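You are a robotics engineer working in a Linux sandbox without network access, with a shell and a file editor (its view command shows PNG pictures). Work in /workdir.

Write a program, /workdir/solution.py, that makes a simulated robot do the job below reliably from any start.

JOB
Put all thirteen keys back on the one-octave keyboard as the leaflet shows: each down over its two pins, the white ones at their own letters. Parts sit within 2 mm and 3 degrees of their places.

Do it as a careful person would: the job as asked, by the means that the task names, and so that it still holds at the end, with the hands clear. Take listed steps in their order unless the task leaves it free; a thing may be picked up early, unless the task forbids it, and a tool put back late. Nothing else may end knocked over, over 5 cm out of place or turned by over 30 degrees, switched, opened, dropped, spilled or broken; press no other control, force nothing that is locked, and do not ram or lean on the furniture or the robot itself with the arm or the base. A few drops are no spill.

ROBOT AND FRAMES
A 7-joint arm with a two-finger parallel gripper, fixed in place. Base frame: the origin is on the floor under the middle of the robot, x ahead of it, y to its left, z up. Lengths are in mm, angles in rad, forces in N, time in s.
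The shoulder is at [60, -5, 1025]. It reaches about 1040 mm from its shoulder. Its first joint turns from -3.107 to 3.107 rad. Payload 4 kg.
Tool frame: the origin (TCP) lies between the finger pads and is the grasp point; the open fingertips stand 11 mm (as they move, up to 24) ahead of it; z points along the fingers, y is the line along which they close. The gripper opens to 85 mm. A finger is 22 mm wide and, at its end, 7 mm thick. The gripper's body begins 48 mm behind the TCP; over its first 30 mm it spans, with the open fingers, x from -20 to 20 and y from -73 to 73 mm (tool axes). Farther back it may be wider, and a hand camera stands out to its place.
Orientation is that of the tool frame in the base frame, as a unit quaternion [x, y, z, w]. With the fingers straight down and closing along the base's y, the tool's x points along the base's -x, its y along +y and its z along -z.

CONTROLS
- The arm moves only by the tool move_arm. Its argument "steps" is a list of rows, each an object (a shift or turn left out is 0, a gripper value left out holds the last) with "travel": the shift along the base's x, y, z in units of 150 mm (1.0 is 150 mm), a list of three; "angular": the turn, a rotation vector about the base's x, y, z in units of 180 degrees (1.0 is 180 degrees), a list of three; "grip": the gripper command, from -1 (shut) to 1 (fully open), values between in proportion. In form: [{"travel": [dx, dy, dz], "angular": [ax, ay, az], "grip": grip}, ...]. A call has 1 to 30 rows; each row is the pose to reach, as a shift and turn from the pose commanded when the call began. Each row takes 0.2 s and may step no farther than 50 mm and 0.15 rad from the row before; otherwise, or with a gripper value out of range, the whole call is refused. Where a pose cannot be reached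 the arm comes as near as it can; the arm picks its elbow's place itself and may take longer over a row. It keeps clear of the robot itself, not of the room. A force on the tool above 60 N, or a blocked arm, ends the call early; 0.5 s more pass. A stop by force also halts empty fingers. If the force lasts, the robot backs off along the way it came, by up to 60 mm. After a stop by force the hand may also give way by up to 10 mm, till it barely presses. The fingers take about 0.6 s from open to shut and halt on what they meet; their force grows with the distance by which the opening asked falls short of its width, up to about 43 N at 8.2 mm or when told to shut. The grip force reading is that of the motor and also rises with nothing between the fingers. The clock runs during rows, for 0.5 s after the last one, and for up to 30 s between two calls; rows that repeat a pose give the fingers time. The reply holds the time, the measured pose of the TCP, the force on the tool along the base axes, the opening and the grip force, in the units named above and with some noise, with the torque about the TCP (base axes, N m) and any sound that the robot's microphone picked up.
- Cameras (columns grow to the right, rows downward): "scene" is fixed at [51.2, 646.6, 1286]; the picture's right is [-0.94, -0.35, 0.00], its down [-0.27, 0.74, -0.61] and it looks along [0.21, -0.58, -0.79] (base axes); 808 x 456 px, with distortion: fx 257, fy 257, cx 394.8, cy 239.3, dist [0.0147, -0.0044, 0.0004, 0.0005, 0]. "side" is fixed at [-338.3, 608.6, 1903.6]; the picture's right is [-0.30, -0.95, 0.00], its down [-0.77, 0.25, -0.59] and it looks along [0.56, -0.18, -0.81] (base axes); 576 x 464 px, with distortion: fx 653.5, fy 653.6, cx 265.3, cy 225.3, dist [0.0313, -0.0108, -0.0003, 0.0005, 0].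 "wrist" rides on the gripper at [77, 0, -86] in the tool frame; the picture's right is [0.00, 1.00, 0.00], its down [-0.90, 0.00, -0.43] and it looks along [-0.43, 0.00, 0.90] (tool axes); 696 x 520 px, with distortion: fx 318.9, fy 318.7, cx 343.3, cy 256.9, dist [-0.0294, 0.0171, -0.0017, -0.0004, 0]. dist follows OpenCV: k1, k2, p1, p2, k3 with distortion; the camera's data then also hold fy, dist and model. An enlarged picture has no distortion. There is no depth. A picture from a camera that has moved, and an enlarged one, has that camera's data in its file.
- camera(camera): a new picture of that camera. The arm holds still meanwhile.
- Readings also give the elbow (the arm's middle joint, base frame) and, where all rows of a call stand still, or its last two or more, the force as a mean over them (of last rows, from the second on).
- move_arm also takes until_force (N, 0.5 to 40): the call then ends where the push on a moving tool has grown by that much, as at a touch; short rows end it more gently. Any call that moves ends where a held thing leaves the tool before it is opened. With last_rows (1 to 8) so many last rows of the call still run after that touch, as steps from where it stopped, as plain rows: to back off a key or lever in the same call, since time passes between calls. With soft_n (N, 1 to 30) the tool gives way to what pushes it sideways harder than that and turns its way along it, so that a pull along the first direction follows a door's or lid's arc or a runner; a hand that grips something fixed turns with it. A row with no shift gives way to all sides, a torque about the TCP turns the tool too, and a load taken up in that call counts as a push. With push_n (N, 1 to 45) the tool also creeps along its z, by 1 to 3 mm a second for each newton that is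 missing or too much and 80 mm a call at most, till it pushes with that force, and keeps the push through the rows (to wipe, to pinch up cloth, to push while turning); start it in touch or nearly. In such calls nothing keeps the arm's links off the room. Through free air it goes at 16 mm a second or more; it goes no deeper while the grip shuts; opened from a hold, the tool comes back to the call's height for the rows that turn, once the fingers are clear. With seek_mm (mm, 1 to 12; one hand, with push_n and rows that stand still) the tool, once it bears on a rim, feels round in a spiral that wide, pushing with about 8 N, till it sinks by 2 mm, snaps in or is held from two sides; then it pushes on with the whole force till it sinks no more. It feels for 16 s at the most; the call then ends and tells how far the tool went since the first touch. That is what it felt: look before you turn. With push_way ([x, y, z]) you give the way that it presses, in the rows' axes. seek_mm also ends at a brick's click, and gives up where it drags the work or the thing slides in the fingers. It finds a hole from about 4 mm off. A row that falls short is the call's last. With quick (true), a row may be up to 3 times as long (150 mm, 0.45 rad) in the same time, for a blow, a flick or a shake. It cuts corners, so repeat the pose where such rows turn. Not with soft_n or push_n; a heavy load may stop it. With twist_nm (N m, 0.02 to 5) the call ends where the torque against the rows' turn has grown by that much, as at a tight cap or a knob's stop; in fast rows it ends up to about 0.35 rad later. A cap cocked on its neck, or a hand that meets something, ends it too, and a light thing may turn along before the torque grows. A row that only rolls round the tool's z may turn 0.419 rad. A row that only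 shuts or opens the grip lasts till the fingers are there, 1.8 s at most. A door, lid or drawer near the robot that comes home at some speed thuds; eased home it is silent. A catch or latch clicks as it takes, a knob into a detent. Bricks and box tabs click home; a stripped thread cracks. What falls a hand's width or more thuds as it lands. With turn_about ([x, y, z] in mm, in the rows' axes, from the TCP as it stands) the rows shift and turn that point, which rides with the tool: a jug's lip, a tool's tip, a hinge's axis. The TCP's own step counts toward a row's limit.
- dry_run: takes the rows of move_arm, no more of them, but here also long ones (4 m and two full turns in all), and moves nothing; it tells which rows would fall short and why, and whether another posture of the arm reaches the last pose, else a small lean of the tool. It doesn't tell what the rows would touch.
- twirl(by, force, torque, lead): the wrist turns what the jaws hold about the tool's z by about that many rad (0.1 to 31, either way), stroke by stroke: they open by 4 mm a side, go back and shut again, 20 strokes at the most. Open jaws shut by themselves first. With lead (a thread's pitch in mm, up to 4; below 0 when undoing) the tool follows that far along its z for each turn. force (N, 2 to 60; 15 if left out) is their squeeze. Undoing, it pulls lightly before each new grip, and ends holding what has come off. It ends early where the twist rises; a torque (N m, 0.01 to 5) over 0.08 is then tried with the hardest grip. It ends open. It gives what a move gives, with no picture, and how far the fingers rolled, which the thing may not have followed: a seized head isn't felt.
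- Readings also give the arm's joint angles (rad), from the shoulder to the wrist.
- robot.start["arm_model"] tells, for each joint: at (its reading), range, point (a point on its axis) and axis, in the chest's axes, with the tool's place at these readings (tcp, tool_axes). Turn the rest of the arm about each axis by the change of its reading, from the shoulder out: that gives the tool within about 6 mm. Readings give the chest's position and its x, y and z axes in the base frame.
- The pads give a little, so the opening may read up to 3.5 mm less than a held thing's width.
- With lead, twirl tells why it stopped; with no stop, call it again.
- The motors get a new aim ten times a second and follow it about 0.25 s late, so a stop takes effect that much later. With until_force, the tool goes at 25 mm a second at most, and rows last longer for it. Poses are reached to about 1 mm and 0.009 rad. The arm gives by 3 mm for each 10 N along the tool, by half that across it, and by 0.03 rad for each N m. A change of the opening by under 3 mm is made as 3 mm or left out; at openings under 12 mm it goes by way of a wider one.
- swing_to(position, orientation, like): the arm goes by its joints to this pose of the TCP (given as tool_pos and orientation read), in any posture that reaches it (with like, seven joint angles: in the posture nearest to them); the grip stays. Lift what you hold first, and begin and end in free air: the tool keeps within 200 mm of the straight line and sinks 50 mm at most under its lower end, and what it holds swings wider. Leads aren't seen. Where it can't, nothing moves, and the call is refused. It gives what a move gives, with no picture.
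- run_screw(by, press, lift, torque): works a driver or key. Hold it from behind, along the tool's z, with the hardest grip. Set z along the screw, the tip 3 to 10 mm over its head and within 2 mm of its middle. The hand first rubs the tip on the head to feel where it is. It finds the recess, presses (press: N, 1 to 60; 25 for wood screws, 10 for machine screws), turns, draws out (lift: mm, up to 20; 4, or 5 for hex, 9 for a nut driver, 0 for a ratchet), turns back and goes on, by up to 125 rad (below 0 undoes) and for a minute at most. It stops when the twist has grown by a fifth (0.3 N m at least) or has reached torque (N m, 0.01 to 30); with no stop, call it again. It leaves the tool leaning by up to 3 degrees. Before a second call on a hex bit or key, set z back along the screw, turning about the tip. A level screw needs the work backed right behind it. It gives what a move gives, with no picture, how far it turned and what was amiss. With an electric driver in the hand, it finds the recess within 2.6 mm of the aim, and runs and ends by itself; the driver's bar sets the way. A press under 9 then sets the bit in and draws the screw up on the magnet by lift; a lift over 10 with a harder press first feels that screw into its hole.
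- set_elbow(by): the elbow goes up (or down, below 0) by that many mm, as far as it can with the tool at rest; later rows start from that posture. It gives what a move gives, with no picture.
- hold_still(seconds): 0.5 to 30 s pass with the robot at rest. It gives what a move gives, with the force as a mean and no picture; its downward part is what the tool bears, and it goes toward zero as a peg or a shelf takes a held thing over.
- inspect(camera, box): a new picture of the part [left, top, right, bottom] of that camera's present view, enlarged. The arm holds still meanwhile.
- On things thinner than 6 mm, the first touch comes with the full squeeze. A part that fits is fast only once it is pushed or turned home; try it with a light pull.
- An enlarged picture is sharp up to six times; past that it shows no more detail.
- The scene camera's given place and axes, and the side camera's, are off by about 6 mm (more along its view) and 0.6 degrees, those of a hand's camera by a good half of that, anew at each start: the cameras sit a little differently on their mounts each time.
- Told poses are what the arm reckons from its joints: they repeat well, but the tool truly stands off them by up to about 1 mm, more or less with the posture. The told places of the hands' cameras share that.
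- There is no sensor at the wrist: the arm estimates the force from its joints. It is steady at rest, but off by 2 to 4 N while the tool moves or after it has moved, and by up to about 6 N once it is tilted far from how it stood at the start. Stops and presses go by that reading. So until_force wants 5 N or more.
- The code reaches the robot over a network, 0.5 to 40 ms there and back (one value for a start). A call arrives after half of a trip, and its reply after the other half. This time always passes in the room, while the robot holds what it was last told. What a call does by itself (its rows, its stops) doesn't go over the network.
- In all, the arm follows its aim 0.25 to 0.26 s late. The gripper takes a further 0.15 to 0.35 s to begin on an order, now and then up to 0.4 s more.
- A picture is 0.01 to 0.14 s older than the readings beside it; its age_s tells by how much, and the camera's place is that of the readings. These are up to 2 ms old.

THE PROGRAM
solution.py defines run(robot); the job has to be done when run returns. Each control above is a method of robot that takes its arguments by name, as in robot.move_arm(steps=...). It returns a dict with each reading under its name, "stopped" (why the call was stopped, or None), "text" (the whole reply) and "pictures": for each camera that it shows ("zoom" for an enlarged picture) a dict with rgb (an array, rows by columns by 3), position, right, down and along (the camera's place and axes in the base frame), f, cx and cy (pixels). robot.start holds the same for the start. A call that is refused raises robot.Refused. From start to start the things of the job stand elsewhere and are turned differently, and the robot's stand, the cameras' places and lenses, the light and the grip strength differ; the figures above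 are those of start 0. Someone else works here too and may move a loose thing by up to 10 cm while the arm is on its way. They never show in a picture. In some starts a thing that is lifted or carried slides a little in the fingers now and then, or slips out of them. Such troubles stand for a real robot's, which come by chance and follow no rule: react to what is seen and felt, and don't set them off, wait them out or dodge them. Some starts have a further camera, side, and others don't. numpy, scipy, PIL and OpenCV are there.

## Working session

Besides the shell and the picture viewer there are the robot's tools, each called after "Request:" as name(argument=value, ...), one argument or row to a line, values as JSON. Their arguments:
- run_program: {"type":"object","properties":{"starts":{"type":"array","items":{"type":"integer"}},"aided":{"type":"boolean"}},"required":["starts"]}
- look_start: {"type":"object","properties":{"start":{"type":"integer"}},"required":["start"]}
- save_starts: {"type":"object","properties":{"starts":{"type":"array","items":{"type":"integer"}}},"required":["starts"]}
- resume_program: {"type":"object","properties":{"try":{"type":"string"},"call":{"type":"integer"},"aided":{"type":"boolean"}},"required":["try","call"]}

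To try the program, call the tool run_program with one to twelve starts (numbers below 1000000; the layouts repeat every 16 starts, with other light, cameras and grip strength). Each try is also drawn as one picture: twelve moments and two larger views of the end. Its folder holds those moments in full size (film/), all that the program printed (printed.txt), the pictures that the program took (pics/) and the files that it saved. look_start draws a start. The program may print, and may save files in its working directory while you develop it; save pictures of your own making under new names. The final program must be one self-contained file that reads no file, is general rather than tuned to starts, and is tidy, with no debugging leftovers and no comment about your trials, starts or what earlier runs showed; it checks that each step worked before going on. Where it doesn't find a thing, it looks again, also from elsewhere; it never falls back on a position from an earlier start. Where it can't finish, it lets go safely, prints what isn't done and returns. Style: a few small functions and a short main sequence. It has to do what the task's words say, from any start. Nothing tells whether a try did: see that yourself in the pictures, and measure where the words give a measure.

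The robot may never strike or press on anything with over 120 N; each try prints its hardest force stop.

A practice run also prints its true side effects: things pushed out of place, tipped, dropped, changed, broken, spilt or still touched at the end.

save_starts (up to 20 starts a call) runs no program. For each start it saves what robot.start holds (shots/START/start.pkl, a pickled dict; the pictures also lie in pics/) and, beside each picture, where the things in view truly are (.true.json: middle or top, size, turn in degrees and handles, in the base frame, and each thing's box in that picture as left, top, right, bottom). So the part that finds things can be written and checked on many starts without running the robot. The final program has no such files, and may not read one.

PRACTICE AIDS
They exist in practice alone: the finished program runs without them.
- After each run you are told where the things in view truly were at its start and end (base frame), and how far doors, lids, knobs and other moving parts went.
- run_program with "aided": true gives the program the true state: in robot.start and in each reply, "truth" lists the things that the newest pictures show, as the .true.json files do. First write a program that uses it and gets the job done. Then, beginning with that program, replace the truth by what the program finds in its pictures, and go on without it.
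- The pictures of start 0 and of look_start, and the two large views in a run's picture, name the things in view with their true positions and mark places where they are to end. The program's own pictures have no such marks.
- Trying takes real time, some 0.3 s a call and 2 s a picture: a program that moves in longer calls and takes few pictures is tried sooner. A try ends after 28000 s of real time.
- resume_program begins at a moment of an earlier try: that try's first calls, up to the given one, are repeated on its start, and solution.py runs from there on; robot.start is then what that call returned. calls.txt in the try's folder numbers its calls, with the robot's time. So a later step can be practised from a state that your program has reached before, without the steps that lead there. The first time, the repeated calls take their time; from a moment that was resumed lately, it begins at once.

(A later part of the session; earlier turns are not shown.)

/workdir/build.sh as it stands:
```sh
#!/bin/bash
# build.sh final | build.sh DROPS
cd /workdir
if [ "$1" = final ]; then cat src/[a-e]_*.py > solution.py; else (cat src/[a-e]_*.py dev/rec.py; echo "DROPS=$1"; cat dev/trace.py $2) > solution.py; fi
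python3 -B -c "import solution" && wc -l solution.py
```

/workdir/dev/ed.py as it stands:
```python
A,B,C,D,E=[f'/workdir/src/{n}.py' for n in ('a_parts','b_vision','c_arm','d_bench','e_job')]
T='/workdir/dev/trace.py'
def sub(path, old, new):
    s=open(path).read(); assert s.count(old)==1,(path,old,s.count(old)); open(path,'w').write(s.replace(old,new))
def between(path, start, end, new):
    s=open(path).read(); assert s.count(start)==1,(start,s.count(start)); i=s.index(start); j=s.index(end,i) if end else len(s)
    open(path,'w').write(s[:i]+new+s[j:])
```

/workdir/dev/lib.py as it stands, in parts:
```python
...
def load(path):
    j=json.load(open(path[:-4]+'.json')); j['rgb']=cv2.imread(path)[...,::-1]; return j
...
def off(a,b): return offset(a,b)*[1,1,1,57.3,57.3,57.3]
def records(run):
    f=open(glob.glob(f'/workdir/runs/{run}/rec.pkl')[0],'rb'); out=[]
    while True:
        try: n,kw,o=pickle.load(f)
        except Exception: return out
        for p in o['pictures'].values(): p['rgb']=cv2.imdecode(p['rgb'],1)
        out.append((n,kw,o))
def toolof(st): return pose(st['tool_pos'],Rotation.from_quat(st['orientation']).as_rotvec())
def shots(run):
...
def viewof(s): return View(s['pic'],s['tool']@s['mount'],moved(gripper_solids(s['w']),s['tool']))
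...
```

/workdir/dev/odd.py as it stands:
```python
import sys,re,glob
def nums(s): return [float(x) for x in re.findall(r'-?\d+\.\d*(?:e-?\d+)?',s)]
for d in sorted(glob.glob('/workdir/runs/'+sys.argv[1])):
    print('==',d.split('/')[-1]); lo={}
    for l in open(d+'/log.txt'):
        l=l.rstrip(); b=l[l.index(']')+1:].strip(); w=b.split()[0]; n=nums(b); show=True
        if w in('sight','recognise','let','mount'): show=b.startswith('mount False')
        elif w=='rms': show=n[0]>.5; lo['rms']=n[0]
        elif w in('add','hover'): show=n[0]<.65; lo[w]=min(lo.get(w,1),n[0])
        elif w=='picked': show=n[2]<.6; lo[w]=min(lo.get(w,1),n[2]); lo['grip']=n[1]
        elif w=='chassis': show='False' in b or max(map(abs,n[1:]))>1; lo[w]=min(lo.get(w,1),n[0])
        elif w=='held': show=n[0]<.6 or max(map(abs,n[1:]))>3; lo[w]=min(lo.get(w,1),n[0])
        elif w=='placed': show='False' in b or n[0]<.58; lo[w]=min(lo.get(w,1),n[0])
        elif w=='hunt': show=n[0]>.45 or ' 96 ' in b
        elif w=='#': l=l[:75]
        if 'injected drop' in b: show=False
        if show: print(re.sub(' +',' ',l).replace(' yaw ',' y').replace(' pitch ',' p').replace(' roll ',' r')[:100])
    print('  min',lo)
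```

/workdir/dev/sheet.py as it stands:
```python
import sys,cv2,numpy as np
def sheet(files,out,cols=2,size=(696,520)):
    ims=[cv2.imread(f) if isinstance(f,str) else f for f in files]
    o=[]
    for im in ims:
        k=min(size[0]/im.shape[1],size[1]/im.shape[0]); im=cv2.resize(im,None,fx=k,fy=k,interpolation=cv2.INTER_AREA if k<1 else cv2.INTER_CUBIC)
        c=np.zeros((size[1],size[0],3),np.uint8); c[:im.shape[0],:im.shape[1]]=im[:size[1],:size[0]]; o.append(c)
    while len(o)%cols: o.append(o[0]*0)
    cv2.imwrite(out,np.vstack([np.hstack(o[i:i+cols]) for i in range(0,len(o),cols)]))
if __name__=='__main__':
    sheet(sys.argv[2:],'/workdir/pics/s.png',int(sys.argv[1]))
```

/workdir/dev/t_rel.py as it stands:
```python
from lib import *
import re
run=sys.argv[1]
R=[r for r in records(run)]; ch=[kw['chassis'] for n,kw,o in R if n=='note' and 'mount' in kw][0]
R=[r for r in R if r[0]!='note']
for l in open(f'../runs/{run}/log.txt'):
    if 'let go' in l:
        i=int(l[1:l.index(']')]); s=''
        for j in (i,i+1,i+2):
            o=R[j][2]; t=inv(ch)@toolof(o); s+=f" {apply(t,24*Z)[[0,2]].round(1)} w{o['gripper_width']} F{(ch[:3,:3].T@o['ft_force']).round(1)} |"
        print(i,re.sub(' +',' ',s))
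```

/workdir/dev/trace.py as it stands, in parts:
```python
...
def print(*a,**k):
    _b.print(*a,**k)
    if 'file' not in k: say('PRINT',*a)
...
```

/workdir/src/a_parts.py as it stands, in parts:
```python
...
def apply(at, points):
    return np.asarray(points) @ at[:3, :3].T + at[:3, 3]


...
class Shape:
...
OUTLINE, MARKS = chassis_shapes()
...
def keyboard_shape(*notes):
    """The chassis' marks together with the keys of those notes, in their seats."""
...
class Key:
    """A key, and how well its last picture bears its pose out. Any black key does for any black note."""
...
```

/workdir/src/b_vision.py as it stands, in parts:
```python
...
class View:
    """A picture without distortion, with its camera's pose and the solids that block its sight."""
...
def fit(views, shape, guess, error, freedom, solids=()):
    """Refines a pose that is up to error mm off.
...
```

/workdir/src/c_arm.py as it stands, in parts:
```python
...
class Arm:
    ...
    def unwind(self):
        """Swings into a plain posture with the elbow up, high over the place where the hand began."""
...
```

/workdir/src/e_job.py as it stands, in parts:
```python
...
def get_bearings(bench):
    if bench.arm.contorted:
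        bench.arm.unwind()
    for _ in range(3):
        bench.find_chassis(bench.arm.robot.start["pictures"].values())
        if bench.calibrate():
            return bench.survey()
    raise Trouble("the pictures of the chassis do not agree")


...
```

```bash
cd /workdir; python3 - <<'EOF'
import pickle,glob,numpy as np
np.set_printoptions(precision=2,suppress=True,linewidth=200)
for f in sorted(glob.glob('/workdir/shots/60??/start.pkl')):
    s=pickle.load(open(f,'rb')); w=s['pictures']['wrist']['rgb']; print(f.split('/')[3],np.array(s['tool_pos']).round(),np.array(s['joint angles']),w.mean((0,1)).round(),list(s['pictures']))
EOF
```

```text
6000 [ 126.  423. 1084.] [ 1.37  0.28 -0.06  1.4   0.02  1.46  1.71] [90. 87. 72.] ['scene', 'wrist', 'side']
6001 [ 459.   34. 1089.] [-0.76  0.65 -1.58  1.45  0.65  1.67  2.4 ] [107. 100.  73.] ['scene', 'wrist', 'side']
6002 [ 539.  -73. 1033.] [ 0.3   0.49  0.75  1.36 -0.33  1.41 -2.7 ] [112.  99.  72.] ['scene', 'wrist', 'side']
6003 [ 521.  -53. 1018.] [ 0.38  0.46  0.78  1.47 -0.32  1.34 -2.73] [103.  98.  74.] ['scene', 'wrist', 'side']
6004 [ 443.  108. 1102.] [-0.56  0.49 -1.35  1.42  0.47  1.6   2.39] [109. 104.  79.] ['scene', 'wrist', 'side']
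6005 [ 346.  304. 1011.] [ 0.78  0.29 -0.05  1.62  0.02  1.22  2.31] [109.  98.  77.] ['scene', 'wrist', 'side']
6006 [155. 389. 993.] [ 1.34  0.27  0.01  1.72 -0.    1.15  1.81] [93. 91. 73.] ['scene', 'wrist', 'side']
6007 [ 468.  276. 1020.] [ 0.42  0.48 -0.28  1.34  0.13  1.34  2.44] [114. 106.  82.] ['scene', 'wrist', 'side']
6008 [ 485. -105. 1046.] [ 0.23  0.35  0.67  1.49 -0.22  1.37 -2.68] [138. 121.  89.] ['scene', 'wrist', 'side']
6009 [ 459.  292. 1021.] [ 0.48  0.48 -0.24  1.33  0.11  1.35  2.42] [115. 109.  87.] ['scene', 'wrist', 'side']
6010 [ 166.  428. 1038.] [ 1.3   0.33 -0.03  1.49  0.01  1.33  1.8 ] [104. 102.  86.] ['scene', 'wrist', 'side']
6011 [ 442.   25. 1061.] [ 2.23 -0.74  1.37  1.64  0.73  1.66  2.29] [106.  97.  73.] ['scene', 'wrist', 'side']
6012 [ 184.  422. 1014.] [ 1.29  0.34  0.01  1.54 -0.    1.25  1.86] [101. 100.  84.] ['scene', 'wrist', 'side']
6013 [ 542.  -14. 1005.] [-0.56  0.62 -0.95  1.39  0.5   1.39  2.76] [100.  90.  67.] ['scene', 'wrist', 'side']
6014 [542. -45. 997.] [ 0.39  0.53  0.79  1.45 -0.38  1.32 -2.71] [99. 96. 71.] ['scene', 'wrist', 'side']
6015 [ 442. -130. 1050.] [ 0.07  0.24  0.52  1.59 -0.12  1.34 -2.68] [98. 92. 68.] ['scene', 'wrist', 'side']
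6016 [ 352.  278. 1082.] [ 0.66  0.23 -0.13  1.49  0.03  1.43  2.35] [111. 109.  88.] ['scene', 'wrist', 'side']
6017 [ 139.  350. 1087.] [ 1.34  0.11 -0.01  1.61  0.    1.42  1.8 ] [111. 102.  82.] ['scene', 'wrist', 'side']
6018 [ 201.  388. 1001.] [ 1.21  0.29 -0.02  1.66  0.01  1.19  1.92] [115. 113.  92.] ['scene', 'wrist', 'side']
6019 [ 287.  359. 1058.] [ 0.95  0.28 -0.07  1.49  0.02  1.37  2.12] [129. 133. 115.] ['scene', 'wrist', 'side']
```

```bash
cd /workdir; cat > /tmp/e.py <<'EOF'
exec(open('/workdir/dev/ed.py').read())
sub(E,'''    if bench.arm.contorted:
        bench.arm.unwind()
''','''    bench.arm.unwind()
''')
EOF
python3 /tmp/e.py; ./build.sh 0
```

```text
1298 solution.py
```

Request:
run_program(
  starts=[5051,6011,6001,6008,5034],
)

```text
start 5051: the program ran to its end; ended at 466 s after 388 calls; force stops 0; side effects: none; picture: runs/018_start5051/film.png
truly, at the start (base frame, mm): keyboard chassis middle [390.0, 350.0, 764.0], turned 20.0 degrees; white key middle [522.0, 167.0, 755.0], turned -45.0 degrees; white key middle [209.0, 479.0, 755.0], turned -45.0 degrees; white key middle [595.0, 20.0, 754.0], turned -128.0 degrees; white key middle [136.0, 553.0, 755.0], turned -45.0 degrees; white key middle [246.0, 443.0, 755.0], turned -45.0 degrees; white key middle [559.0, 130.0, 755.0], turned -45.0 degrees; white key middle [173.0, 516.0, 755.0], turned -45.0 degrees; white key middle [485.0, 204.0, 755.0], turned -45.0 degrees; black key middle [234.0, 647.0, 761.0], turned -21.0 degrees; black key middle [308.0, 591.0, 761.0], turned -45.0 degrees; black key middle [351.0, 549.0, 761.0], turned -45.0 degrees; black key middle [602.0, 298.0, 761.0], turned -45.0 degrees; black key middle [648.0,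 252.0, 761.0], turned -45.0 degrees
truly, at the end (base frame, mm): keyboard chassis middle [390.0, 350.0, 764.0], turned 20.0 degrees; white key middle [319.0, 304.0, 775.0], turned 20.0 degrees; white key middle [341.0, 313.0, 775.0], turned 20.0 degrees; white key middle [364.0, 321.0, 775.0], turned 20.0 degrees; white key middle [385.0, 329.0, 775.0], turned 21.0 degrees; white key middle [407.0, 337.0, 775.0], turned 20.0 degrees; white key middle [429.0, 345.0, 775.0], turned 20.0 degrees; white key middle [452.0, 354.0, 775.0], turned 21.0 degrees; white key middle [474.0, 362.0, 775.0], turned 21.0 degrees; black key middle [435.0, 375.0, 781.0], turned 20.0 degrees; black key middle [410.0, 366.0, 781.0], turned 20.0 degrees; black key middle [385.0, 356.0, 781.0], turned 20.0 degrees; black key middle [319.0, 332.0, 781.0], turned 20.0 degrees; black key middle [346.0, 342.0, 781.0], turned 20.0 degrees; work mat middle [412.0, 369.0, 743.0], turned -45.0 degrees; leaflet middle [603.0, 604.0, 873.0], turned -37.0 degrees
All thirteen keys are in their seats.

start 6011: the program ran to its end; ended at 473 s after 392 calls; force stops 0; side effects: none; picture: runs/018_start6011/film.png
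truly, at the start (base frame, mm): keyboard chassis middle [390.0, 350.0, 764.0], turned 20.0 degrees; white key middle [522.0, 167.0, 755.0], turned -45.0 degrees; white key middle [209.0, 479.0, 755.0], turned -45.0 degrees; white key middle [595.0, 20.0, 754.0], turned -128.0 degrees; white key middle [136.0, 553.0, 755.0], turned -45.0 degrees; white key middle [246.0, 443.0, 755.0], turned -45.0 degrees; white key middle [559.0, 130.0, 755.0], turned -45.0 degrees; white key middle [173.0, 516.0, 755.0], turned -45.0 degrees; white key middle [485.0, 204.0, 755.0], turned -45.0 degrees; black key middle [234.0, 647.0, 761.0], turned -21.0 degrees; black key middle [308.0, 591.0, 761.0], turned -45.0 degrees; black key middle [351.0, 549.0, 761.0], turned -45.0 degrees; black key middle [602.0, 298.0, 761.0], turned -45.0 degrees; black key middle [648.0, 252.0, 761.0], turned -45.0 degrees
truly, at the end (base frame, mm): keyboard chassis middle [390.0, 350.0, 764.0], turned 21.0 degrees; white key middle [319.0, 304.0, 775.0], turned 20.0 degrees; white key middle [342.0, 312.0, 775.0], turned 20.0 degrees; white key middle [364.0, 320.0, 775.0], turned 20.0 degrees; white key middle [385.0, 329.0, 775.0], turned 21.0 degrees; white key middle [407.0, 337.0, 775.0], turned 21.0 degrees; white key middle [429.0, 345.0, 775.0], turned 21.0 degrees; white key middle [452.0, 354.0, 775.0], turned 21.0 degrees; white key middle [474.0, 361.0, 775.0], turned 20.0 degrees; black key middle [435.0, 375.0, 781.0], turned 20.0 degrees; black key middle [410.0, 366.0, 781.0], turned 20.0 degrees; black key middle [384.0, 356.0, 781.0], turned 21.0 degrees; black key middle [320.0, 332.0, 781.0], turned 21.0 degrees; black key middle [345.0, 342.0, 781.0], turned 20.0 degrees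; work mat middle [412.0, 369.0, 743.0], turned -45.0 degrees; leaflet middle [603.0, 604.0, 873.0], turned -37.0 degrees
C: the fingers met something on the way down
C: it is no longer where it was seen
All thirteen keys are in their seats.

start 6001: the program ran to its end; ended at 474 s after 387 calls; force stops 0; side effects: none; picture: runs/018_start6001/film.png
truly, at the start (base frame, mm): keyboard chassis middle [475.0, 470.0, 764.0], turned 56.0 degrees; white key middle [557.0, 273.0, 755.0], turned -45.0 degrees; white key middle [245.0, 585.0, 755.0], turned -45.0 degrees; white key middle [631.0, 199.0, 755.0], turned -45.0 degrees; white key middle [171.0, 659.0, 755.0], turned -45.0 degrees; white key middle [281.0, 549.0, 755.0], turned -45.0 degrees; white key middle [594.0, 236.0, 755.0], turned -45.0 degrees; white key middle [208.0, 622.0, 755.0], turned -45.0 degrees; white key middle [520.0, 310.0, 755.0], turned -45.0 degrees; black key middle [301.0, 740.0, 761.0], turned -45.0 degrees; black key middle [344.0, 697.0, 761.0], turned -45.0 degrees; black key middle [386.0, 655.0, 761.0], turned -45.0 degrees; black key middle [637.0, 404.0, 761.0], turned -45.0 degrees; black key middle [683.0, 358.0, 761.0], turned -45.0 degrees
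truly, at the end (base frame, mm): keyboard chassis middle [475.0, 470.0, 764.0], turned 56.0 degrees; white key middle [444.0, 393.0, 775.0], turned 56.0 degrees; white key middle [457.0, 411.0, 775.0], turned 56.0 degrees; white key middle [470.0, 432.0, 775.0], turned 56.0 degrees; white key middle [483.0, 450.0, 775.0], turned 56.0 degrees; white key middle [496.0, 470.0, 775.0], turned 56.0 degrees; white key middle [509.0, 489.0, 775.0], turned 56.0 degrees; white key middle [523.0, 509.0, 775.0], turned 56.0 degrees; white key middle [536.0, 528.0, 775.0], turned 56.0 degrees; black key middle [497.0, 517.0, 781.0], turned 56.0 degrees; black key middle [467.0, 472.0, 781.0], turned 56.0 degrees; black key middle [443.0, 438.0, 781.0], turned 56.0 degrees; black key middle [428.0, 414.0, 781.0], turned 56.0 degrees; black key middle [481.0, 495.0, 781.0], turned 56.0 degrees; work mat middle [447.0, 475.0, 743.0], turned -45.0 degrees; leaflet middle [628.0, 713.0, 873.0], turned -46.0 degrees
All thirteen keys are in their seats.

start 6008: the program ran to its end; ended at 438 s after 371 calls; force stops 0; side effects: none; picture: runs/018_start6008/film.png
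truly, at the start (base frame, mm): keyboard chassis middle [458.0, 341.0, 764.0], turned -45.0 degrees; white key middle [556.0, 126.0, 755.0], turned -45.0 degrees; white key middle [243.0, 438.0, 755.0], turned -45.0 degrees; white key middle [630.0, 52.0, 755.0], turned -45.0 degrees; white key middle [139.0, 540.0, 754.0], turned -159.0 degrees; white key middle [280.0, 401.0, 755.0], turned -45.0 degrees; white key middle [593.0, 89.0, 755.0], turned -45.0 degrees; white key middle [207.0, 475.0, 755.0], turned -45.0 degrees; white key middle [519.0, 162.0, 755.0], turned -45.0 degrees; black key middle [259.0, 622.0, 761.0], turned 30.0 degrees; black key middle [342.0, 550.0, 761.0], turned -45.0 degrees; black key middle [385.0, 507.0, 761.0], turned -45.0 degrees; black key middle [603.0, 269.0, 761.0], turned -36.0 degrees; black key middle [666.0, 208.0, 761.0], turned 79.0 degrees
truly, at the end (base frame, mm): keyboard chassis middle [458.0, 341.0, 764.0], turned -45.0 degrees; white key middle [387.0, 386.0, 775.0], turned -45.0 degrees; white key middle [404.0, 370.0, 775.0], turned -45.0 degrees; white key middle [421.0, 352.0, 775.0], turned -45.0 degrees; white key middle [437.0, 337.0, 775.0], turned -45.0 degrees; white key middle [453.0, 320.0, 775.0], turned -45.0 degrees; white key middle [470.0, 303.0, 775.0], turned -45.0 degrees; white key middle [487.0, 287.0, 775.0], turned -45.0 degrees; white key middle [504.0, 270.0, 775.0], turned -45.0 degrees; black key middle [500.0, 311.0, 781.0], turned -45.0 degrees; black key middle [462.0, 349.0, 781.0], turned -45.0 degrees; black key middle [433.0, 378.0, 781.0], turned -45.0 degrees; black key middle [413.0, 398.0, 781.0], turned -45.0 degrees; black key middle [481.0, 329.0, 781.0], turned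 -45.0 degrees; work mat middle [446.0, 328.0, 743.0], turned -45.0 degrees; leaflet middle [656.0, 553.0, 873.0], turned -52.0 degrees
All thirteen keys are in their seats.

start 5034: the program ran to its end; ended at 472 s after 394 calls; force stops 0; side effects: none; picture: runs/018_start5034/film.png
truly, at the start (base frame, mm): keyboard chassis middle [530.0, 417.0, 764.0], turned -45.0 degrees; white key middle [628.0, 202.0, 755.0], turned -45.0 degrees; white key middle [315.0, 515.0, 755.0], turned -45.0 degrees; white key middle [739.0, 107.0, 755.0], turned -162.0 degrees; white key middle [242.0, 588.0, 755.0], turned -45.0 degrees; white key middle [352.0, 478.0, 755.0], turned -45.0 degrees; white key middle [665.0, 165.0, 755.0], turned -45.0 degrees; white key middle [279.0, 552.0, 755.0], turned -45.0 degrees; white key middle [591.0, 239.0, 755.0], turned -45.0 degrees; black key middle [372.0, 669.0, 761.0], turned -45.0 degrees; black key middle [414.0, 626.0, 761.0], turned -45.0 degrees; black key middle [457.0, 584.0, 761.0], turned -45.0 degrees; black key middle [708.0, 333.0, 761.0], turned -45.0 degrees; black key middle [754.0, 287.0, 761.0], turned -45.0 degrees
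truly, at the end (base frame, mm): keyboard chassis middle [530.0, 417.0, 764.0], turned -45.0 degrees; white key middle [460.0, 463.0, 775.0], turned -45.0 degrees; white key middle [476.0, 447.0, 775.0], turned -45.0 degrees; white key middle [493.0, 430.0, 775.0], turned -45.0 degrees; white key middle [509.0, 413.0, 775.0], turned -45.0 degrees; white key middle [525.0, 396.0, 775.0], turned -45.0 degrees; white key middle [542.0, 380.0, 775.0], turned -45.0 degrees; white key middle [560.0, 363.0, 775.0], turned -45.0 degrees; white key middle [576.0, 346.0, 775.0], turned -45.0 degrees; black key middle [571.0, 388.0, 781.0], turned -45.0 degrees; black key middle [534.0, 425.0, 781.0], turned -45.0 degrees; black key middle [485.0, 474.0, 781.0], turned -45.0 degrees; black key middle [504.0, 455.0, 781.0], turned -45.0 degrees; black key middle [553.0, 406.0, 781.0], turned -45.0 degrees; work mat middle [518.0, 404.0, 743.0], turned -45.0 degrees; leaflet middle [726.0, 636.0, 873.0], turned -47.0 degrees
G: it slipped out of the fingers
All thirteen keys are in their seats.
```

```bash
cd /workdir; python3 dev/odd.py '017*' | head -80; cd dev; python3 t_rel.py 017_start6001
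```

```text
Traceback (most recent call last):
  File "/workdir/dev/t_rel.py", line 4, in <module>
    R=[r for r in records(run)]; ch=[kw['chassis'] for n,kw,o in R if n=='note' and 'mount' in kw][0]
                  ~~~~~~~^^^^^
  File "/workdir/dev/lib.py", line 19, in records
    f=open(glob.glob(f'/workdir/runs/{run}/rec.pkl')[0],'rb'); out=[]
           ~~~~~~~~~~~~~~~~~~~~~~~~~~~~~~~~~~~~~~~~~^^^
IndexError: list index out of range
```

```bash
cd /workdir; python3 dev/odd.py '018*' | head -80; cd dev; python3 t_rel.py 018_start6001; grep -h "#" ../runs/018_start5051/log.txt | grep move_arm | cut -c1-220 | head -5; df -h /workdir | tail -1
```

```text
== 018_start5034
[3] UNWIND [ 0.25 0.51 0.72 1.45 -0.34 1.31 -2.65] [-0.06 0.42 0.25 1.07 -0.1 1.66 0.09]
[60] held C True 0.95 [-0.02 0.55 -1.44 4.26 -0.01 0.03]
[142] # move_arm ['stopped in row 4: the held thing left the tool; the c
[142] PRINT G: it slipped out of the fingers
[287] # move_arm ["stopped in row 7: the force on the tool changed by as
[320] placed G# True False 0.82 [-0.1 -0.21 1.13 0.99 0.2 0.12]
[323] # move_arm ["stopped in row 23: the force on the tool changed by a
[325] PRESS G# True
[340] # move_arm ["stopped in row 8: the force on the tool changed by as
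[394] PRINT All thirteen keys are in their seats.
  min {'rms': 0.32, 'add': 0.89, 'hover': 0.88, 'picked': 0.89, 'grip': 33.1, 'chassis': 0.79, 'held': 0.85, 'placed': 0.8}
== 018_start5051
[3] UNWIND [ 2.2 -0.75 1.37 1.5 0.74 1.76 2.4 ] [-0.02 0.21 0.01 1.37 -0. 1.56 -0.01]
[93] SEARCH KEYBOARD
[112] hunt 12 E 0.77 [592.5 16.9 753.1] y-128.3 p-4.4 r0.5 2.4s
[388] PRINT All thirteen keys are in their seats.
  min {'rms': 0.31, 'add': 0.77, 'hover': 0.85, 'picked': 0.78, 'grip': 35.2, 'chassis': 0.79, 'held': 0.81, 'placed': 0.8}
== 018_start6001
[3] UNWIND [-0.76 0.65 -1.58 1.45 0.65 1.67 2.4 ] [0.09 0.21 0. 1.37 0.01 1.56 0.01]
[278] # move_arm ["stopped in row 7: the force on the tool changed by as
[311] placed G# True False 0.82 [-0.12 0.16 2.07 -1.07 0.18 -0.17]
[314] # move_arm ["stopped in row 23: the force on the tool changed by a
[316] PRESS G# True
[333] # move_arm ["stopped in row 8: the force on the tool changed by as
[387] PRINT All thirteen keys are in their seats.
  min {'rms': 0.26, 'add': 0.89, 'hover': 0.86, 'picked': 0.69, 'grip': 38.8, 'chassis': 0.83, 'held': 0.7, 'placed': 0.71}
== 018_start6008
[3] UNWIND [ 0.23 0.35 0.67 1.49 -0.22 1.37 -2.68] [-0.17 0.3 0.1 1.25 -0.03 1.6 0.04]
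[116] SEARCH KEYBOARD
[371] PRINT All thirteen keys are in their seats.
  min {'rms': 0.27, 'add': 0.87, 'hover': 0.83, 'picked': 0.86, 'grip': 32.9, 'chassis': 0.77, 'held': 0.86, 'placed': 0.74}
== 018_start6011
[3] UNWIND [ 2.23 -0.74 1.37 1.64 0.73 1.66 2.29] [ 0.03 0.16 -0.04 1.43 0.01 1.55 -0.01]
[54] # move_arm ["stopped in row 10: the force on the tool changed by as
[54] PRINT C: the fingers met something on the way down
[59] PRINT C: it is no longer where it was seen
[69] hunt 12 E 0.95 [592.4 15.8 753.7] y-128.5 p-3.5 r0.8 0.4s
[313] # move_arm ["stopped in row 7: the force on the tool changed by as
[392] PRINT All thirteen keys are in their seats.
  min {'rms': 0.33, 'add': 0.86, 'hover': 0.73, 'picked': 0.8, 'grip': 31.6, 'chassis': 0.74, 'held': 0.76, 'placed': 0.78}
67  [-86.5 28.6] w13.6 F[-1.1 0.1 -0.6] | [-86.5 28.6] w17.2 F[-1.3 0.1 -0.1] | [-86.6 73.5] w17.2 F[-0.7 0.6 0.2] |
88  [-58.4 27.4] w13.6 F[-4.8 -0.5 1.1] | [-57.7 27.7] w17.2 F[-1.1 0.1 -0.3] | [-58. 72.7] w17.2 F[-0.7 -1.1 1.2] |
109  [-30.7 27.7] w13.6 F[-0.7 -0. 0.4] | [-30.7 27.7] w17.2 F[-0.6 -0. 0.5] | [-30.7 72.7] w17.2 F[-1. -0.7 -0.4] |
130  [-16.9 38.9] w12.4 F[-0.1 0.3 1.3] | [-16.9 38.9] w16.3 F[1.1 0.2 0.5] | [-16.4 84.4] w16.3 F[-0.5 0. -0.4] |
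151  [10.1 27.2] w12.4 F[-0.4 -1.1 0.4] | [10.2 27.4] w16.0 F[ 0.3 -0.3 0.9] | [10.1 72. ] w16.0 F[ 0. -0.2 0. ] |
172  [36.7 27.4] w12.4 F[-0.3 -0.8 0.3] | [37. 27.6] w16.0 F[0. 0.1 1. ] | [37.3 73.2] w16.0 F[-0.6 0.2 -0.8] |
193  [63.6 27.7] w12.4 F[0.2 0.1 0.9] | [63.7 27.7] w16.0 F[1. 0.1 0.8] | [63.9 72.6] w16.0 F[-0.7 0.5 -1.3] |
214  [82.4 39. ] w22.4 F[-0.9 0.6 -0.1] | [82.4 39. ] w26.4 F[-0.8 0.6 0. ] | [82.2 83.6] w26.4 F[-0.7 -0.7 -0.2] |
235  [-72.8 39.1] w11.6 F[ 0.3 -0.4 -0.6] | [-72.8 39.2] w15.6 F[ 0.2 -0.5 -0.4] | [-73.6 84.1] w15.6 F[-0.2 -0.8 -0.2] |
256  [-45.2 39.6] w11.6 F[-0.8 -2.1 1.3] | [-45.2 39.1] w15.6 F[ 0.2 -0.2 0.8] | [-44.8 84.2] w15.6 F[-0.1 0. 0. ] |
284  [-4. 39.6] w11.6 F[-3.7 0.8 1.1] | [-3.8 40.3] w15.6 F[0.7 1. 0.6] | [-3.4 85. ] w15.6 F[-0.6 0.2 0. ] |
305  [23.4 38.5] w11.6 F[-4.1 -0.6 0.5] | [23.1 39.2] w15.6 F[-1.3 0.7 0.4] | [23.6 84.4] w15.6 F[-0.8 0.1 0.8] |
339  [49. 40.4] w11.6 F[ 0.2 -1. 0.4] | [49.1 40.5] w15.6 F[-0.2 -0.9 0.6] | [49.3 85.1] w15.6 F[-1.2 1. -0.1] |
/dev/vda        252G  7.3G   74G   9% /
```

```bash
cd /workdir/dev; cat > t_ins.py <<'EOF'
from lib import *
import re
run=sys.argv[1]; a,b=map(int,sys.argv[2:4])
R=[r for r in records(run)]; ch=[kw['chassis'] for n,kw,o in R if n=='note' and 'mount' in kw][0]
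R=[r for r in R if r[0]!='note']; L=open(f'../runs/{run}/log.txt').read().split('\n')
prev=None
for j in range(a-4,b+1):
    n,kw,o=R[j]
    if 'tool_pos' in o:
        t=inv(ch)@toolof(o); d=ch[:3,:3].T@(150*np.array(kw['steps'][-1].get('travel',[0,0,0])))
        if j>=a: print(re.sub(' +',' ',f"{j} rows{len(kw['steps'])} tip{apply(t,24*Z).round(1)} miss{(t[:3,3]-prev-d).round(1)} w{o['gripper_width']} F{(ch[:3,:3].T@o['ft_force']).round(1)} J{np.array(o['joint angles'])}"))
        prev=t[:3,3]
    for l in L:
        if j>=a and l.startswith(f'[{j}]'): print('     ',re.sub(' +',' ',l)[:90])
EOF
python3 t_ins.py 018_start6001 266 306; python3 t_ins.py 018_start5034 280 293
```

```text
      [266] recognise 1 G# 1.00 [344.2 697.3 762.7] yaw -45.2 pitch 1.0 roll 0.6
      [266] hover G# 1.00 [344. 697. 761.6] yaw -45.0 pitch -0.0 roll 0.0
267 rows3 tip[105.5 234.2 64.6] miss[ 0.2 -0.2 0.4] w26.0 F[-1.1 0.4 -0.8] J[ 1.07 1.22 -0.53 0.52 0.52 1.33 -0.55]
268 rows2 tip[109.1 235.5 43.3] miss[ 0.1 0.3 -0.2] w26.0 F[-1.2 1. -0.9] J[ 1.07 1.25 -0.52 0.53 0.52 1.29 -0.55]
269 rows11 tip[113. 236.2 14.9] miss[ 0. -0.1 -0.6] w26.0 F[-0.2 -0. 0.1] J[ 1.07 1.29 -0.56 0.52 0.56 1.26 -0.56]
270 rows3 tip[113.2 236.1 16.1] miss[ 0.1 -0. 1.2] w11.6 F[-0.8 -0.1 1.1] J[ 1.07 1.29 -0.55 0.52 0.56 1.26 -0.56]
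      [271] picked 11.6 38.8 0.97 [-0.22 0.1 0.17 0.21 -0.17 -0.43]
272 rows3 tip[112.7 235.8 82.4] miss[-0.4 -0.2 -0.5] w11.6 F[-1.1 -0.2 0.6] J[ 1.07 1.21 -0.55 0.49 0.54 1.35 -0.55]
273 rows14 tip[-3.7 22.4 82.4] miss[0.4 0.2 0.1] w11.6 F[-0.9 0.2 -1.2] J[ 0.46 1.11 -0.97 1.01 0.72 1.34 1.31]
274 rows2 tip[-3.8 22.6 78. ] miss[-0.1 0.2 -0.3] w11.6 F[-0.5 0. -0.7] J[ 0.46 1.12 -0.96 1.01 0.73 1.33 1.31]
      [275] chassis True 0.97 [0.19 0.32 0. 0. 0. 0.01]
      [276] held G# True 0.92 [-0.19 0.14 0.13 0.03 -0.18 -0.49]
277 rows6 tip[-3.1 8.5 57.8] miss[ 0.3 -0.2 -0.1] w11.6 F[-0.3 0.4 0.7] J[ 0.45 1.15 -0.95 1.02 0.74 1.31 1.34]
278 rows10 tip[-2.9 8.5 52.9] miss[ 0.3 0. 12.6] w11.6 F[-1.6 0.2 -0.6] J[ 0.45 1.15 -0.95 1.02 0.74 1.3 1.34]
      [278] # move_arm ["stopped in row 7: the force on the tool changed by as much as was asked
279 rows2 tip[-3. 8.6 81.2] miss[-0.1 0. 0.6] w11.6 F[-0.1 1.4 -0.8] J[ 0.45 1.12 -0.96 0.99 0.72 1.35 1.35]
280 rows2 tip[-3.4 22.7 78.5] miss[0.1 0.2 0.4] w11.6 F[ 0. 0.9 -0.1] J[ 0.47 1.11 -0.95 1.01 0.72 1.33 1.33]
      [281] chassis True 0.96 [-0.01 -0.13 0. 0. 0. 0. ]
      [282] held G# True 0.97 [-0.04 0. 0.04 -0.07 -0.1 -0.15]
283 rows6 tip[-3.3 8.3 58. ] miss[ 0. -0.1 -0.2] w11.6 F[-0.3 0.3 1.2] J[ 0.45 1.14 -0.94 1.02 0.73 1.3 1.35]
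284 rows10 tip[-4. 7.8 39.6] miss[-0.6 -0.5 -0.8] w11.6 F[-3.7 0.8 1.1] J[ 0.45 1.16 -0.93 1.03 0.74 1.27 1.34]
      [284] let go [466.4 471.5 785.3] yaw 55.4 pitch -0.2 roll 0.2
285 rows3 tip[-3.8 8.1 40.3] miss[0.2 0.3 0.7] w15.6 F[0.7 1. 0.6] J[ 0.45 1.16 -0.93 1.03 0.74 1.28 1.35]
286 rows6 tip[-3.4 2.9 85. ] miss[0.1 0.6 0.1] w15.6 F[-0.6 0.2 0. ] J[ 0.45 1.11 -0.94 0.97 0.7 1.36 1.38]
287 rows3 tip[-3.4 2.9 85. ] miss[0. 0. 0.] w85.2 F[-0.6 0.1 0. ] J[ 0.45 1.11 -0.94 0.97 0.7 1.36 1.38]
288 rows4 tip[ 64.5 -9.3 115.6] miss[-0.1 -0.2 -0.6] w85.2 F[ 0.4 0.3 -0.9] J[ 0.69 1.21 -0.84 0.47 0.77 1.61 1.5 ]
      [289] chassis True 0.89 [-0. -0.25 0. 0. 0. 0. ]
      [290] placed F# True True 0.81 [ 0.17 -0.12 0.23 -0. 0.18 -0.05]
291 rows2 tip[ 64.5 -9.8 116.1] miss[-0.1 -0.2 0.4] w85.2 F[ 0.2 0.6 -0.8] J[ 0.69 1.21 -0.84 0.47 0.77 1.61 1.5 ]
      [292] chassis True 0.96 [-0.07 0.15 0. 0. 0. -0.08]
293 rows14 tip[ 23.4 -234.1 65.7] miss[ 0.3 0.4 -0.5] w85.2 F[-1.2 0.4 -1.6] J[ 0.42 1.25 -0.62 0.46 0.62 1.48 0.1 ]
      [294] recognise 1 D# 0.83 [683.8 358.3 763.7] yaw -45.0 pitch 1.5 roll -0.4
      [294] hover D# 0.86 [683. 357.4 761.5] yaw -45.0 pitch -0.0 roll -0.0
295 rows3 tip[ 23.5 -234.4 66.2] miss[ 0.1 -0.3 0.5] w25.2 F[-1.1 1.1 -0.8] J[ 0.42 1.25 -0.62 0.46 0.62 1.48 0.11]
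296 rows2 tip[ 23.5 -235.2 42.3] miss[ 0.2 -0.1 -1.1] w25.2 F[-1.2 -0.1 0.7] J[ 0.41 1.29 -0.62 0.43 0.6 1.47 0.12]
297 rows11 tip[ 23.2 -235.7 15.6] miss[-0.7 -0.2 1.1] w25.2 F[ 0.2 0.1 -1.4] J[ 0.4 1.32 -0.67 0.47 0.65 1.42 0.1 ]
298 rows3 tip[ 23.8 -235.6 15.6] miss[0.7 0.1 0. ] w11.6 F[-1. 0.9 -0.1] J[ 0.41 1.33 -0.67 0.45 0.65 1.43 0.11]
      [299] picked 11.6 39.0 0.88 [-0.15 -0.34 0.09 -0.08 -0.14 -0.38]
300 rows3 tip[ 23. -235.7 81.4] miss[-0.7 -0. 0.3] w11.6 F[-1. -0.7 -0.3] J[ 0.39 1.22 -0.67 0.5 0.63 1.46 0.1 ]
301 rows14 tip[23.5 22.6 77. ] miss[ 0.6 0.3 -1. ] w11.6 F[ 0.1 -0. 0.9] J[ 0.57 1.15 -0.95 0.89 0.83 1.41 1.28]
      [302] chassis True 0.99 [-0.16 0.45 0. 0. 0. 0.01]
      [303] held D# True 0.89 [-0.2 0.15 0.67 0.34 -0.12 -0.34]
304 rows6 tip[23.1 8.8 56.5] miss[-0.4 -0. 0.1] w11.6 F[ 0.4 0.8 -0.7] J[ 0.56 1.18 -0.93 0.9 0.84 1.38 1.3 ]
305 rows10 tip[23.4 8.2 38.5] miss[ 0.4 -0.6 -0.1] w11.6 F[-4.1 -0.6 0.5] J[ 0.56 1.2 -0.92 0.91 0.85 1.35 1.29]
      [305] let go [481.6 494.3 785.1] yaw 55.7 pitch -0.1 roll 0.1
306 rows3 tip[23.1 8.9 39.2] miss[-0.3 0.8 0.7] w15.6 F[-1.3 0.7 0.4] J[ 0.56 1.2 -0.92 0.91 0.85 1.35 1.29]
280 rows3 tip[-230.2 65.7 15.4] miss[0. 0. 0.2] w11.6 F[ 0.2 -0.6 2.8] J[ 1.04 1.25 -0.07 0.53 0.07 1.32 -0.28]
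      [281] picked 11.6 33.4 0.94 [-0.02 -0.04 0.74 0.06 -0.12 -0.18]
282 rows3 tip[-230. 66.4 80.7] miss[0.1 0.5 0.2] w11.6 F[0.9 2.1 1.3] J[ 1.04 1.17 -0.07 0.5 0.07 1.41 -0.29]
283 rows8 tip[-3.3 21.7 77.5] miss[ 0.2 -0.3 -0.1] w11.6 F[-1.2 0.6 2.5] J[ 0.69 0.96 -0.09 0.96 0.08 1.18 0.01]
      [284] chassis True 0.92 [ 0.88 -0.03 0. 0. 0. -0.06]
      [285] held A# True 0.93 [-0.04 -0.05 0.76 0.06 -0.06 -0.14]
286 rows7 tip[-2.4 8.2 56.8] miss[-0.1 0.4 0.1] w11.6 F[-1.1 0.8 2.3] J[ 0.69 0.95 -0.09 1.06 0.09 1.1 0.01]
287 rows10 tip[-2.4 8.9 52.7] miss[-0. 0.8 13.4] w11.6 F[-0.5 2.5 1.8] J[ 0.69 0.96 -0.09 1.06 0.09 1.09 0.01]
      [287] # move_arm ["stopped in row 7: the force on the tool changed by as much as was asked
288 rows2 tip[-2.4 8. 79.3] miss[-0. -0.8 -0.1] w11.6 F[-0.6 1.8 1.1] J[ 0.68 0.93 -0.1 1.04 0.08 1.15 0.01]
289 rows2 tip[-2.6 21.7 76.8] miss[-0.3 0.1 0.3] w11.6 F[0.6 0.6 1.3] J[ 0.69 0.96 -0.1 0.98 0.08 1.16 0.01]
      [290] chassis True 0.92 [-0.89 -0.2 0. 0. 0. 0.07]
      [291] held A# True 0.87 [-0.06 -0.02 -0.01 0.04 -0.06 -0.1 ]
292 rows6 tip[-3.3 7.8 56.6] miss[ 0.1 0.3 -0.1] w11.6 F[-0.4 -0.1 0.2] J[ 0.68 0.95 -0.1 1.08 0.09 1.08 0.01]
293 rows10 tip[-3.5 7.3 38.8] miss[-0.2 -0.5 -0.3] w11.6 F[-0.6 1. 2.5] J[ 0.68 0.97 -0.1 1.1 0.09 1.04 0.01]
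      [293] let go [533.3 425.2 785. ] yaw -44.7 pitch 0.4 roll -0.1
```

```bash
cd /workdir/dev; cat > t_wander.py <<'EOF'
from lib import *
run=sys.argv[1]
S=shots(run); M0=S[1]['mount']; ch=S[8]['ch']
seated=[]
for i,s in enumerate(S):
    if 'state' in s: seated=s['state']['seated']
    if i+1<len(S) and 'held' in S[i+1] and s['pic']['f']<340:
        d=[ch[:3,:3].T@(View(q['pic']).at[:3,3]-(q['tool']@M0)[:3,3]) for q in (s,S[i+1])]
        v=viewof(s); kb=Shape(MARKS.edges,keyboard_shape(*seated).solids); load=Key(S[i+1]['note'],S[i+1]['seen']).solids
        at,sc=fit([v],kb,ch,3,(3,3,1,.003,.003,.02),load)
        at2,sc2=fit([v],keyboard_shape(*seated),ch,3,(3,3,1,.003,.003,.02),load)
        print(s['call'],d[0],d[1]-d[0],s['pic'].get('age_s'),'|',off(ch,at),round(sc,2),'|',off(ch,at2)[[0,1,2,5]],round(sc2,2))
EOF
python3 t_wander.py 018_start5034; python3 t_wander.py 018_start6001
```

```text
59 [1.73 0.28 0.04] [ 0.14 -0.    0.1 ] 0.112 | [ 0.51  0.21  0.65  0.03 -0.11  0.02] 0.9 | [0.51 0.21 0.65 0.02] 0.9
80 [1.68 0.29 0.06] [-0.   -0.14  0.  ] 0.113 | [ 0.4   0.27  0.79  0.06 -0.12  0.01] 0.9 | [0.54 0.25 0.56 0.  ] 0.88
101 [1.7  0.33 0.14] [ 0.   0.  -0.1] 0.106 | [-0.14  0.13  0.35  0.06 -0.1  -0.06] 0.89 | [-0.26  0.14  0.55 -0.11] 0.81
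122 [1.76 0.43 0.16] [-0.07 -0.07  0.  ] 0.097 | [ 0.23  0.09  0.81  0.02 -0.15 -0.04] 0.89 | [-0.02  0.21  1.07 -0.16] 0.81
158 [1.61 0.13 0.34] [0. 0. 0.] 0.118 | [ 0.07 -0.27  0.37 -0.06 -0.09 -0.05] 0.89 | [-0.04 -0.27  0.57 -0.1 ] 0.76
179 [1.58 0.36 0.1 ] [0.  0.  0.1] 0.101 | [-0.07 -0.07  0.25  0.06 -0.06  0.05] 0.87 | [-0.16  0.01  0.19 -0.02] 0.74
200 [1.55 0.5  0.26] [-0.07 -0.07  0.  ] 0.086 | [ 0.09 -0.31  0.08  0.05 -0.06  0.02] 0.86 | [-0.08 -0.26  0.02 -0.08] 0.7
221 [1.84 0.28 0.2 ] [-0.42 -0.28 -0.1 ] 0.116 | [-0.46  0.3   0.62  0.12 -0.02 -0.08] 0.88 | [-0.7   0.29  0.57 -0.23] 0.68
242 [1.7  0.37 0.2 ] [-0.07  0.07  0.1 ] 0.093 | [ 0.07  0.09 -0.04  0.08 -0.09 -0.02] 0.89 | [ 0.06  0.12 -0.23 -0.07] 0.76
263 [1.59 0.19 0.18] [ 0.07  0.07 -0.1 ] 0.091 | [-0.21  0.11  0.29  0.07 -0.04 -0.07] 0.89 | [-0.35  0.19  0.21 -0.13] 0.74
284 [1.87 0.16 0.1 ] [ 0.   0.  -0.2] 0.103 | [ 0.96  0.11  0.23  0.04 -0.15 -0.05] 0.92 | [ 0.88  0.11  0.26 -0.08] 0.76
290 [1.94 0.3  0.09] [ 0.07 -0.07  0.  ] 0.102 | [ 0.07 -0.09  0.14  0.06 -0.06  0.02] 0.92 | [-0.01 -0.04  0.14 -0.01] 0.74
311 [ 1.75  0.46 -0.09] [ 0.   0.  -0.2] 0.094 | [ 0.04 -0.17  0.2   0.01 -0.01  0.01] 0.98 | [-0.09 -0.12  0.12 -0.05] 0.73
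337 [ 1.84  0.42 -0.04] [ 0.   0.  -0.1] 0.089 | [-0.08 -0.1   0.45  0.02  0.   -0.01] 0.99 | [-0.12 -0.11  0.44 -0.01] 0.7
343 [1.89 0.13 0.56] [0.  0.  0.1] 0.098 | [-0.06 -0.23  0.13  0.01 -0.04  0.04] 0.99 | [-0.14 -0.21  0.04  0.05] 0.69
64 [ 0.05 -0.11  0.04] [ 0.06 -0.08  0.  ] 0.093 | [-0.16  0.12 -0.22  0.01 -0.05  0.05] 0.93 | [-0.16  0.12 -0.22  0.05] 0.93
85 [-0.22 -0.19 -0.16] [0.05 0.28 0.  ] 0.083 | [ 0.67 -0.    0.19 -0.08 -0.06  0.07] 0.94 | [ 0.77 -0.03  0.05  0.09] 0.93
106 [-0.07 -0.06  0.04] [ 0.   0.  -0.1] 0.107 | [-0.09  0.56 -0.04 -0.04 -0.04  0.01] 0.93 | [ 0.04  0.53 -0.26  0.04] 0.91
127 [-0.34 -0.08  0.09] [0.08 0.06 0.1 ] 0.08 | [-0.24  0.24  0.06 -0.1   0.    0.04] 0.93 | [-0.19  0.23 -0.03  0.06] 0.8
148 [ 0.07 -0.1   0.1 ] [0. 0. 0.] 0.101 | [-0.14  0.12 -0.33 -0.03 -0.1  -0.06] 0.9 | [-0.08  0.1  -0.4  -0.03] 0.76
169 [ 0.26 -0.06  0.04] [-0.06  0.08  0.4 ] 0.093 | [-0.5   0.24  0.1   0.04 -0.04  0.  ] 0.89 | [-0.43  0.22  0.14  0.04] 0.73
190 [-0.25 -0.21 -0.1 ] [0. 0. 0.] 0.096 | [-0.28  0.42 -0.03  0.05  0.02 -0.08] 0.86 | [-0.26  0.35  0.07 -0.05] 0.71
211 [-0.04 -0.16 -0.4 ] [-0.03 -0.14  0.4 ] 0.088 | [-0.52  0.56 -0.02  0.07  0.   -0.07] 0.86 | [-0.62  0.48  0.05 -0.1 ] 0.73
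232 [ 0.41 -0.16 -0.04] [-0.42  0.08 -0.3 ] 0.085 | [-0.38  0.05 -0.    0.11 -0.07 -0.08] 0.93 | [-0.46 -0.04 -0.05 -0.14] 0.76
253 [ 0.11  0.03 -0.42] [0.08 0.06 0.  ] 0.086 | [-0.51  0.25 -0.15  0.05 -0.05 -0.14] 0.94 | [-0.49  0.27 -0.51 -0.15] 0.79
275 [ 0.09 -0.32 -0.1 ] [0.  0.  0.1] 0.104 | [-0.22  0.51 -0.02  0.02 -0.06 -0.05] 0.97 | [-0.24  0.52 -0.2  -0.08] 0.72
281 [-0.1  -0.47 -0.27] [ 0.06 -0.08 -0.1 ] 0.08 | [-0.23  0.38  0.07 -0.01 -0.   -0.05] 0.96 | [-0.21  0.33  0.09 -0.04] 0.73
302 [ 0.17 -0.16 -0.16] [0.08 0.06 0.2 ] 0.105 | [-0.46  0.74  0.15  0.02 -0.05 -0.11] 0.99 | [-0.44  0.77  0.02 -0.09] 0.77
330 [-0.3  -0.37 -0.31] [-0.06  0.08  0.  ] 0.092 | [-0.17  0.27 -0.21 -0.01 -0.   -0.04] 0.98 | [-0.06  0.24 -0.07 -0.01] 0.76
336 [-0.01 -0.45 -0.19] [ 0.05  0.28 -0.4 ] 0.076 | [-0.97  0.69 -0.35 -0.02  0.04  0.11] 0.99 | [-0.8   0.64 -0.17  0.17] 0.74
```

```bash
cd /workdir/dev; sed -i 's/at2,sc2=fit(\[v\],keyboard_shape(\*seated),ch/at2,sc2=fit([viewof(S[i+1])],kb,ch/; s/d\[0\],d\[1\]-d\[0\],s\[.pic.\].get(.age_s.)/d[1]-d[0]/; s/off(ch,at),round/off(ch,at)[[0,1,2,5]],round/' t_wander.py; python3 t_wander.py 018_start5034; python3 t_wander.py 018_start6001
```

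```text
59 [ 0.14 -0.    0.1 ] | [0.51 0.21 0.65 0.02] 0.9 | [0.27 0.09 0.66 0.01] 0.86
80 [-0.   -0.14  0.  ] | [0.4  0.27 0.79 0.01] 0.9 | [0.23 0.12 0.67 0.01] 0.87
101 [ 0.   0.  -0.1] | [-0.14  0.13  0.35 -0.06] 0.89 | [ 0.09  0.22  0.49 -0.05] 0.85
122 [-0.07 -0.07  0.  ] | [ 0.23  0.09  0.81 -0.04] 0.89 | [ 0.2  -0.09  0.54 -0.05] 0.84
158 [0. 0. 0.] | [ 0.07 -0.27  0.37 -0.05] 0.89 | [ 0.06 -0.26  0.44 -0.03] 0.89
179 [0.  0.  0.1] | [-0.07 -0.07  0.25  0.05] 0.87 | [ 0.27 -0.18  0.28  0.02] 0.85
200 [-0.07 -0.07  0.  ] | [ 0.09 -0.31  0.08  0.02] 0.86 | [ 0.31 -0.41  0.2   0.01] 0.82
221 [-0.42 -0.28 -0.1 ] | [-0.46  0.3   0.62 -0.08] 0.88 | [-0.09 -0.02  0.26 -0.08] 0.78
242 [-0.07  0.07  0.1 ] | [ 0.07  0.09 -0.04 -0.02] 0.89 | [ 0.06  0.1   0.36 -0.01] 0.87
263 [ 0.07  0.07 -0.1 ] | [-0.21  0.11  0.29 -0.07] 0.89 | [-0.13 -0.07  0.4  -0.07] 0.87
284 [ 0.   0.  -0.2] | [ 0.96  0.11  0.23 -0.05] 0.92 | [ 0.34  0.09  0.64 -0.01] 0.92
290 [ 0.07 -0.07  0.  ] | [ 0.07 -0.09  0.14  0.02] 0.92 | [0.17 0.09 0.42 0.04] 0.92
311 [ 0.   0.  -0.2] | [ 0.04 -0.17  0.2   0.01] 0.98 | [ 0.3  -0.08  0.74  0.02] 0.97
337 [ 0.   0.  -0.1] | [-0.08 -0.1   0.45 -0.01] 0.99 | [-0.07 -0.19  0.6   0.02] 1.0
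343 [0.  0.  0.1] | [-0.06 -0.23  0.13  0.04] 0.99 | [ 0.06 -0.31  0.22  0.04] 1.0
64 [ 0.06 -0.08  0.  ] | [-0.16  0.12 -0.22  0.05] 0.93 | [-0.13  0.12 -0.21  0.06] 0.98
85 [0.05 0.28 0.  ] | [ 0.67 -0.    0.19  0.07] 0.94 | [ 0.11  0.31  0.03 -0.  ] 0.97
106 [ 0.   0.  -0.1] | [-0.09  0.56 -0.04  0.01] 0.93 | [ 0.02  0.13  0.03 -0.01] 0.94
127 [0.08 0.06 0.1 ] | [-0.24  0.24  0.06  0.04] 0.93 | [-0.21 -0.09  0.13  0.03] 0.93
148 [0. 0. 0.] | [-0.14  0.12 -0.33 -0.06] 0.9 | [-0.05  0.06 -0.22 -0.05] 0.87
169 [-0.06  0.08  0.4 ] | [-0.5   0.24  0.1   0.  ] 0.89 | [-0.43  0.24 -0.03  0.02] 0.84
190 [0. 0. 0.] | [-0.28  0.42 -0.03 -0.08] 0.86 | [-0.15  0.48 -0.12 -0.03] 0.81
211 [-0.03 -0.14  0.4 ] | [-0.52  0.56 -0.02 -0.07] 0.86 | [-0.38  0.48  0.04 -0.04] 0.82
232 [-0.42  0.08 -0.3 ] | [-0.38  0.05 -0.   -0.08] 0.93 | [-0.32 -0.1  -0.05 -0.08] 0.96
253 [0.08 0.06 0.  ] | [-0.51  0.25 -0.15 -0.14] 0.94 | [-0.31  0.12  0.17 -0.14] 0.96
275 [0.  0.  0.1] | [-0.22  0.51 -0.02 -0.05] 0.97 | [-0.11  0.4   0.03 -0.05] 0.99
281 [ 0.06 -0.08 -0.1 ] | [-0.23  0.38  0.07 -0.05] 0.96 | [-0.21  0.07  0.21 -0.08] 0.98
302 [0.08 0.06 0.2 ] | [-0.46  0.74  0.15 -0.11] 0.99 | [-0.24  0.28  0.13 -0.09] 0.97
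330 [-0.06  0.08  0.  ] | [-0.17  0.27 -0.21 -0.04] 0.98 | [ 0.04  0.06 -0.05 -0.04] 1.0
336 [ 0.05  0.28 -0.4 ] | [-0.97  0.69 -0.35  0.11] 0.99 | [-0.12  0.19 -0.08  0.06] 1.0
```

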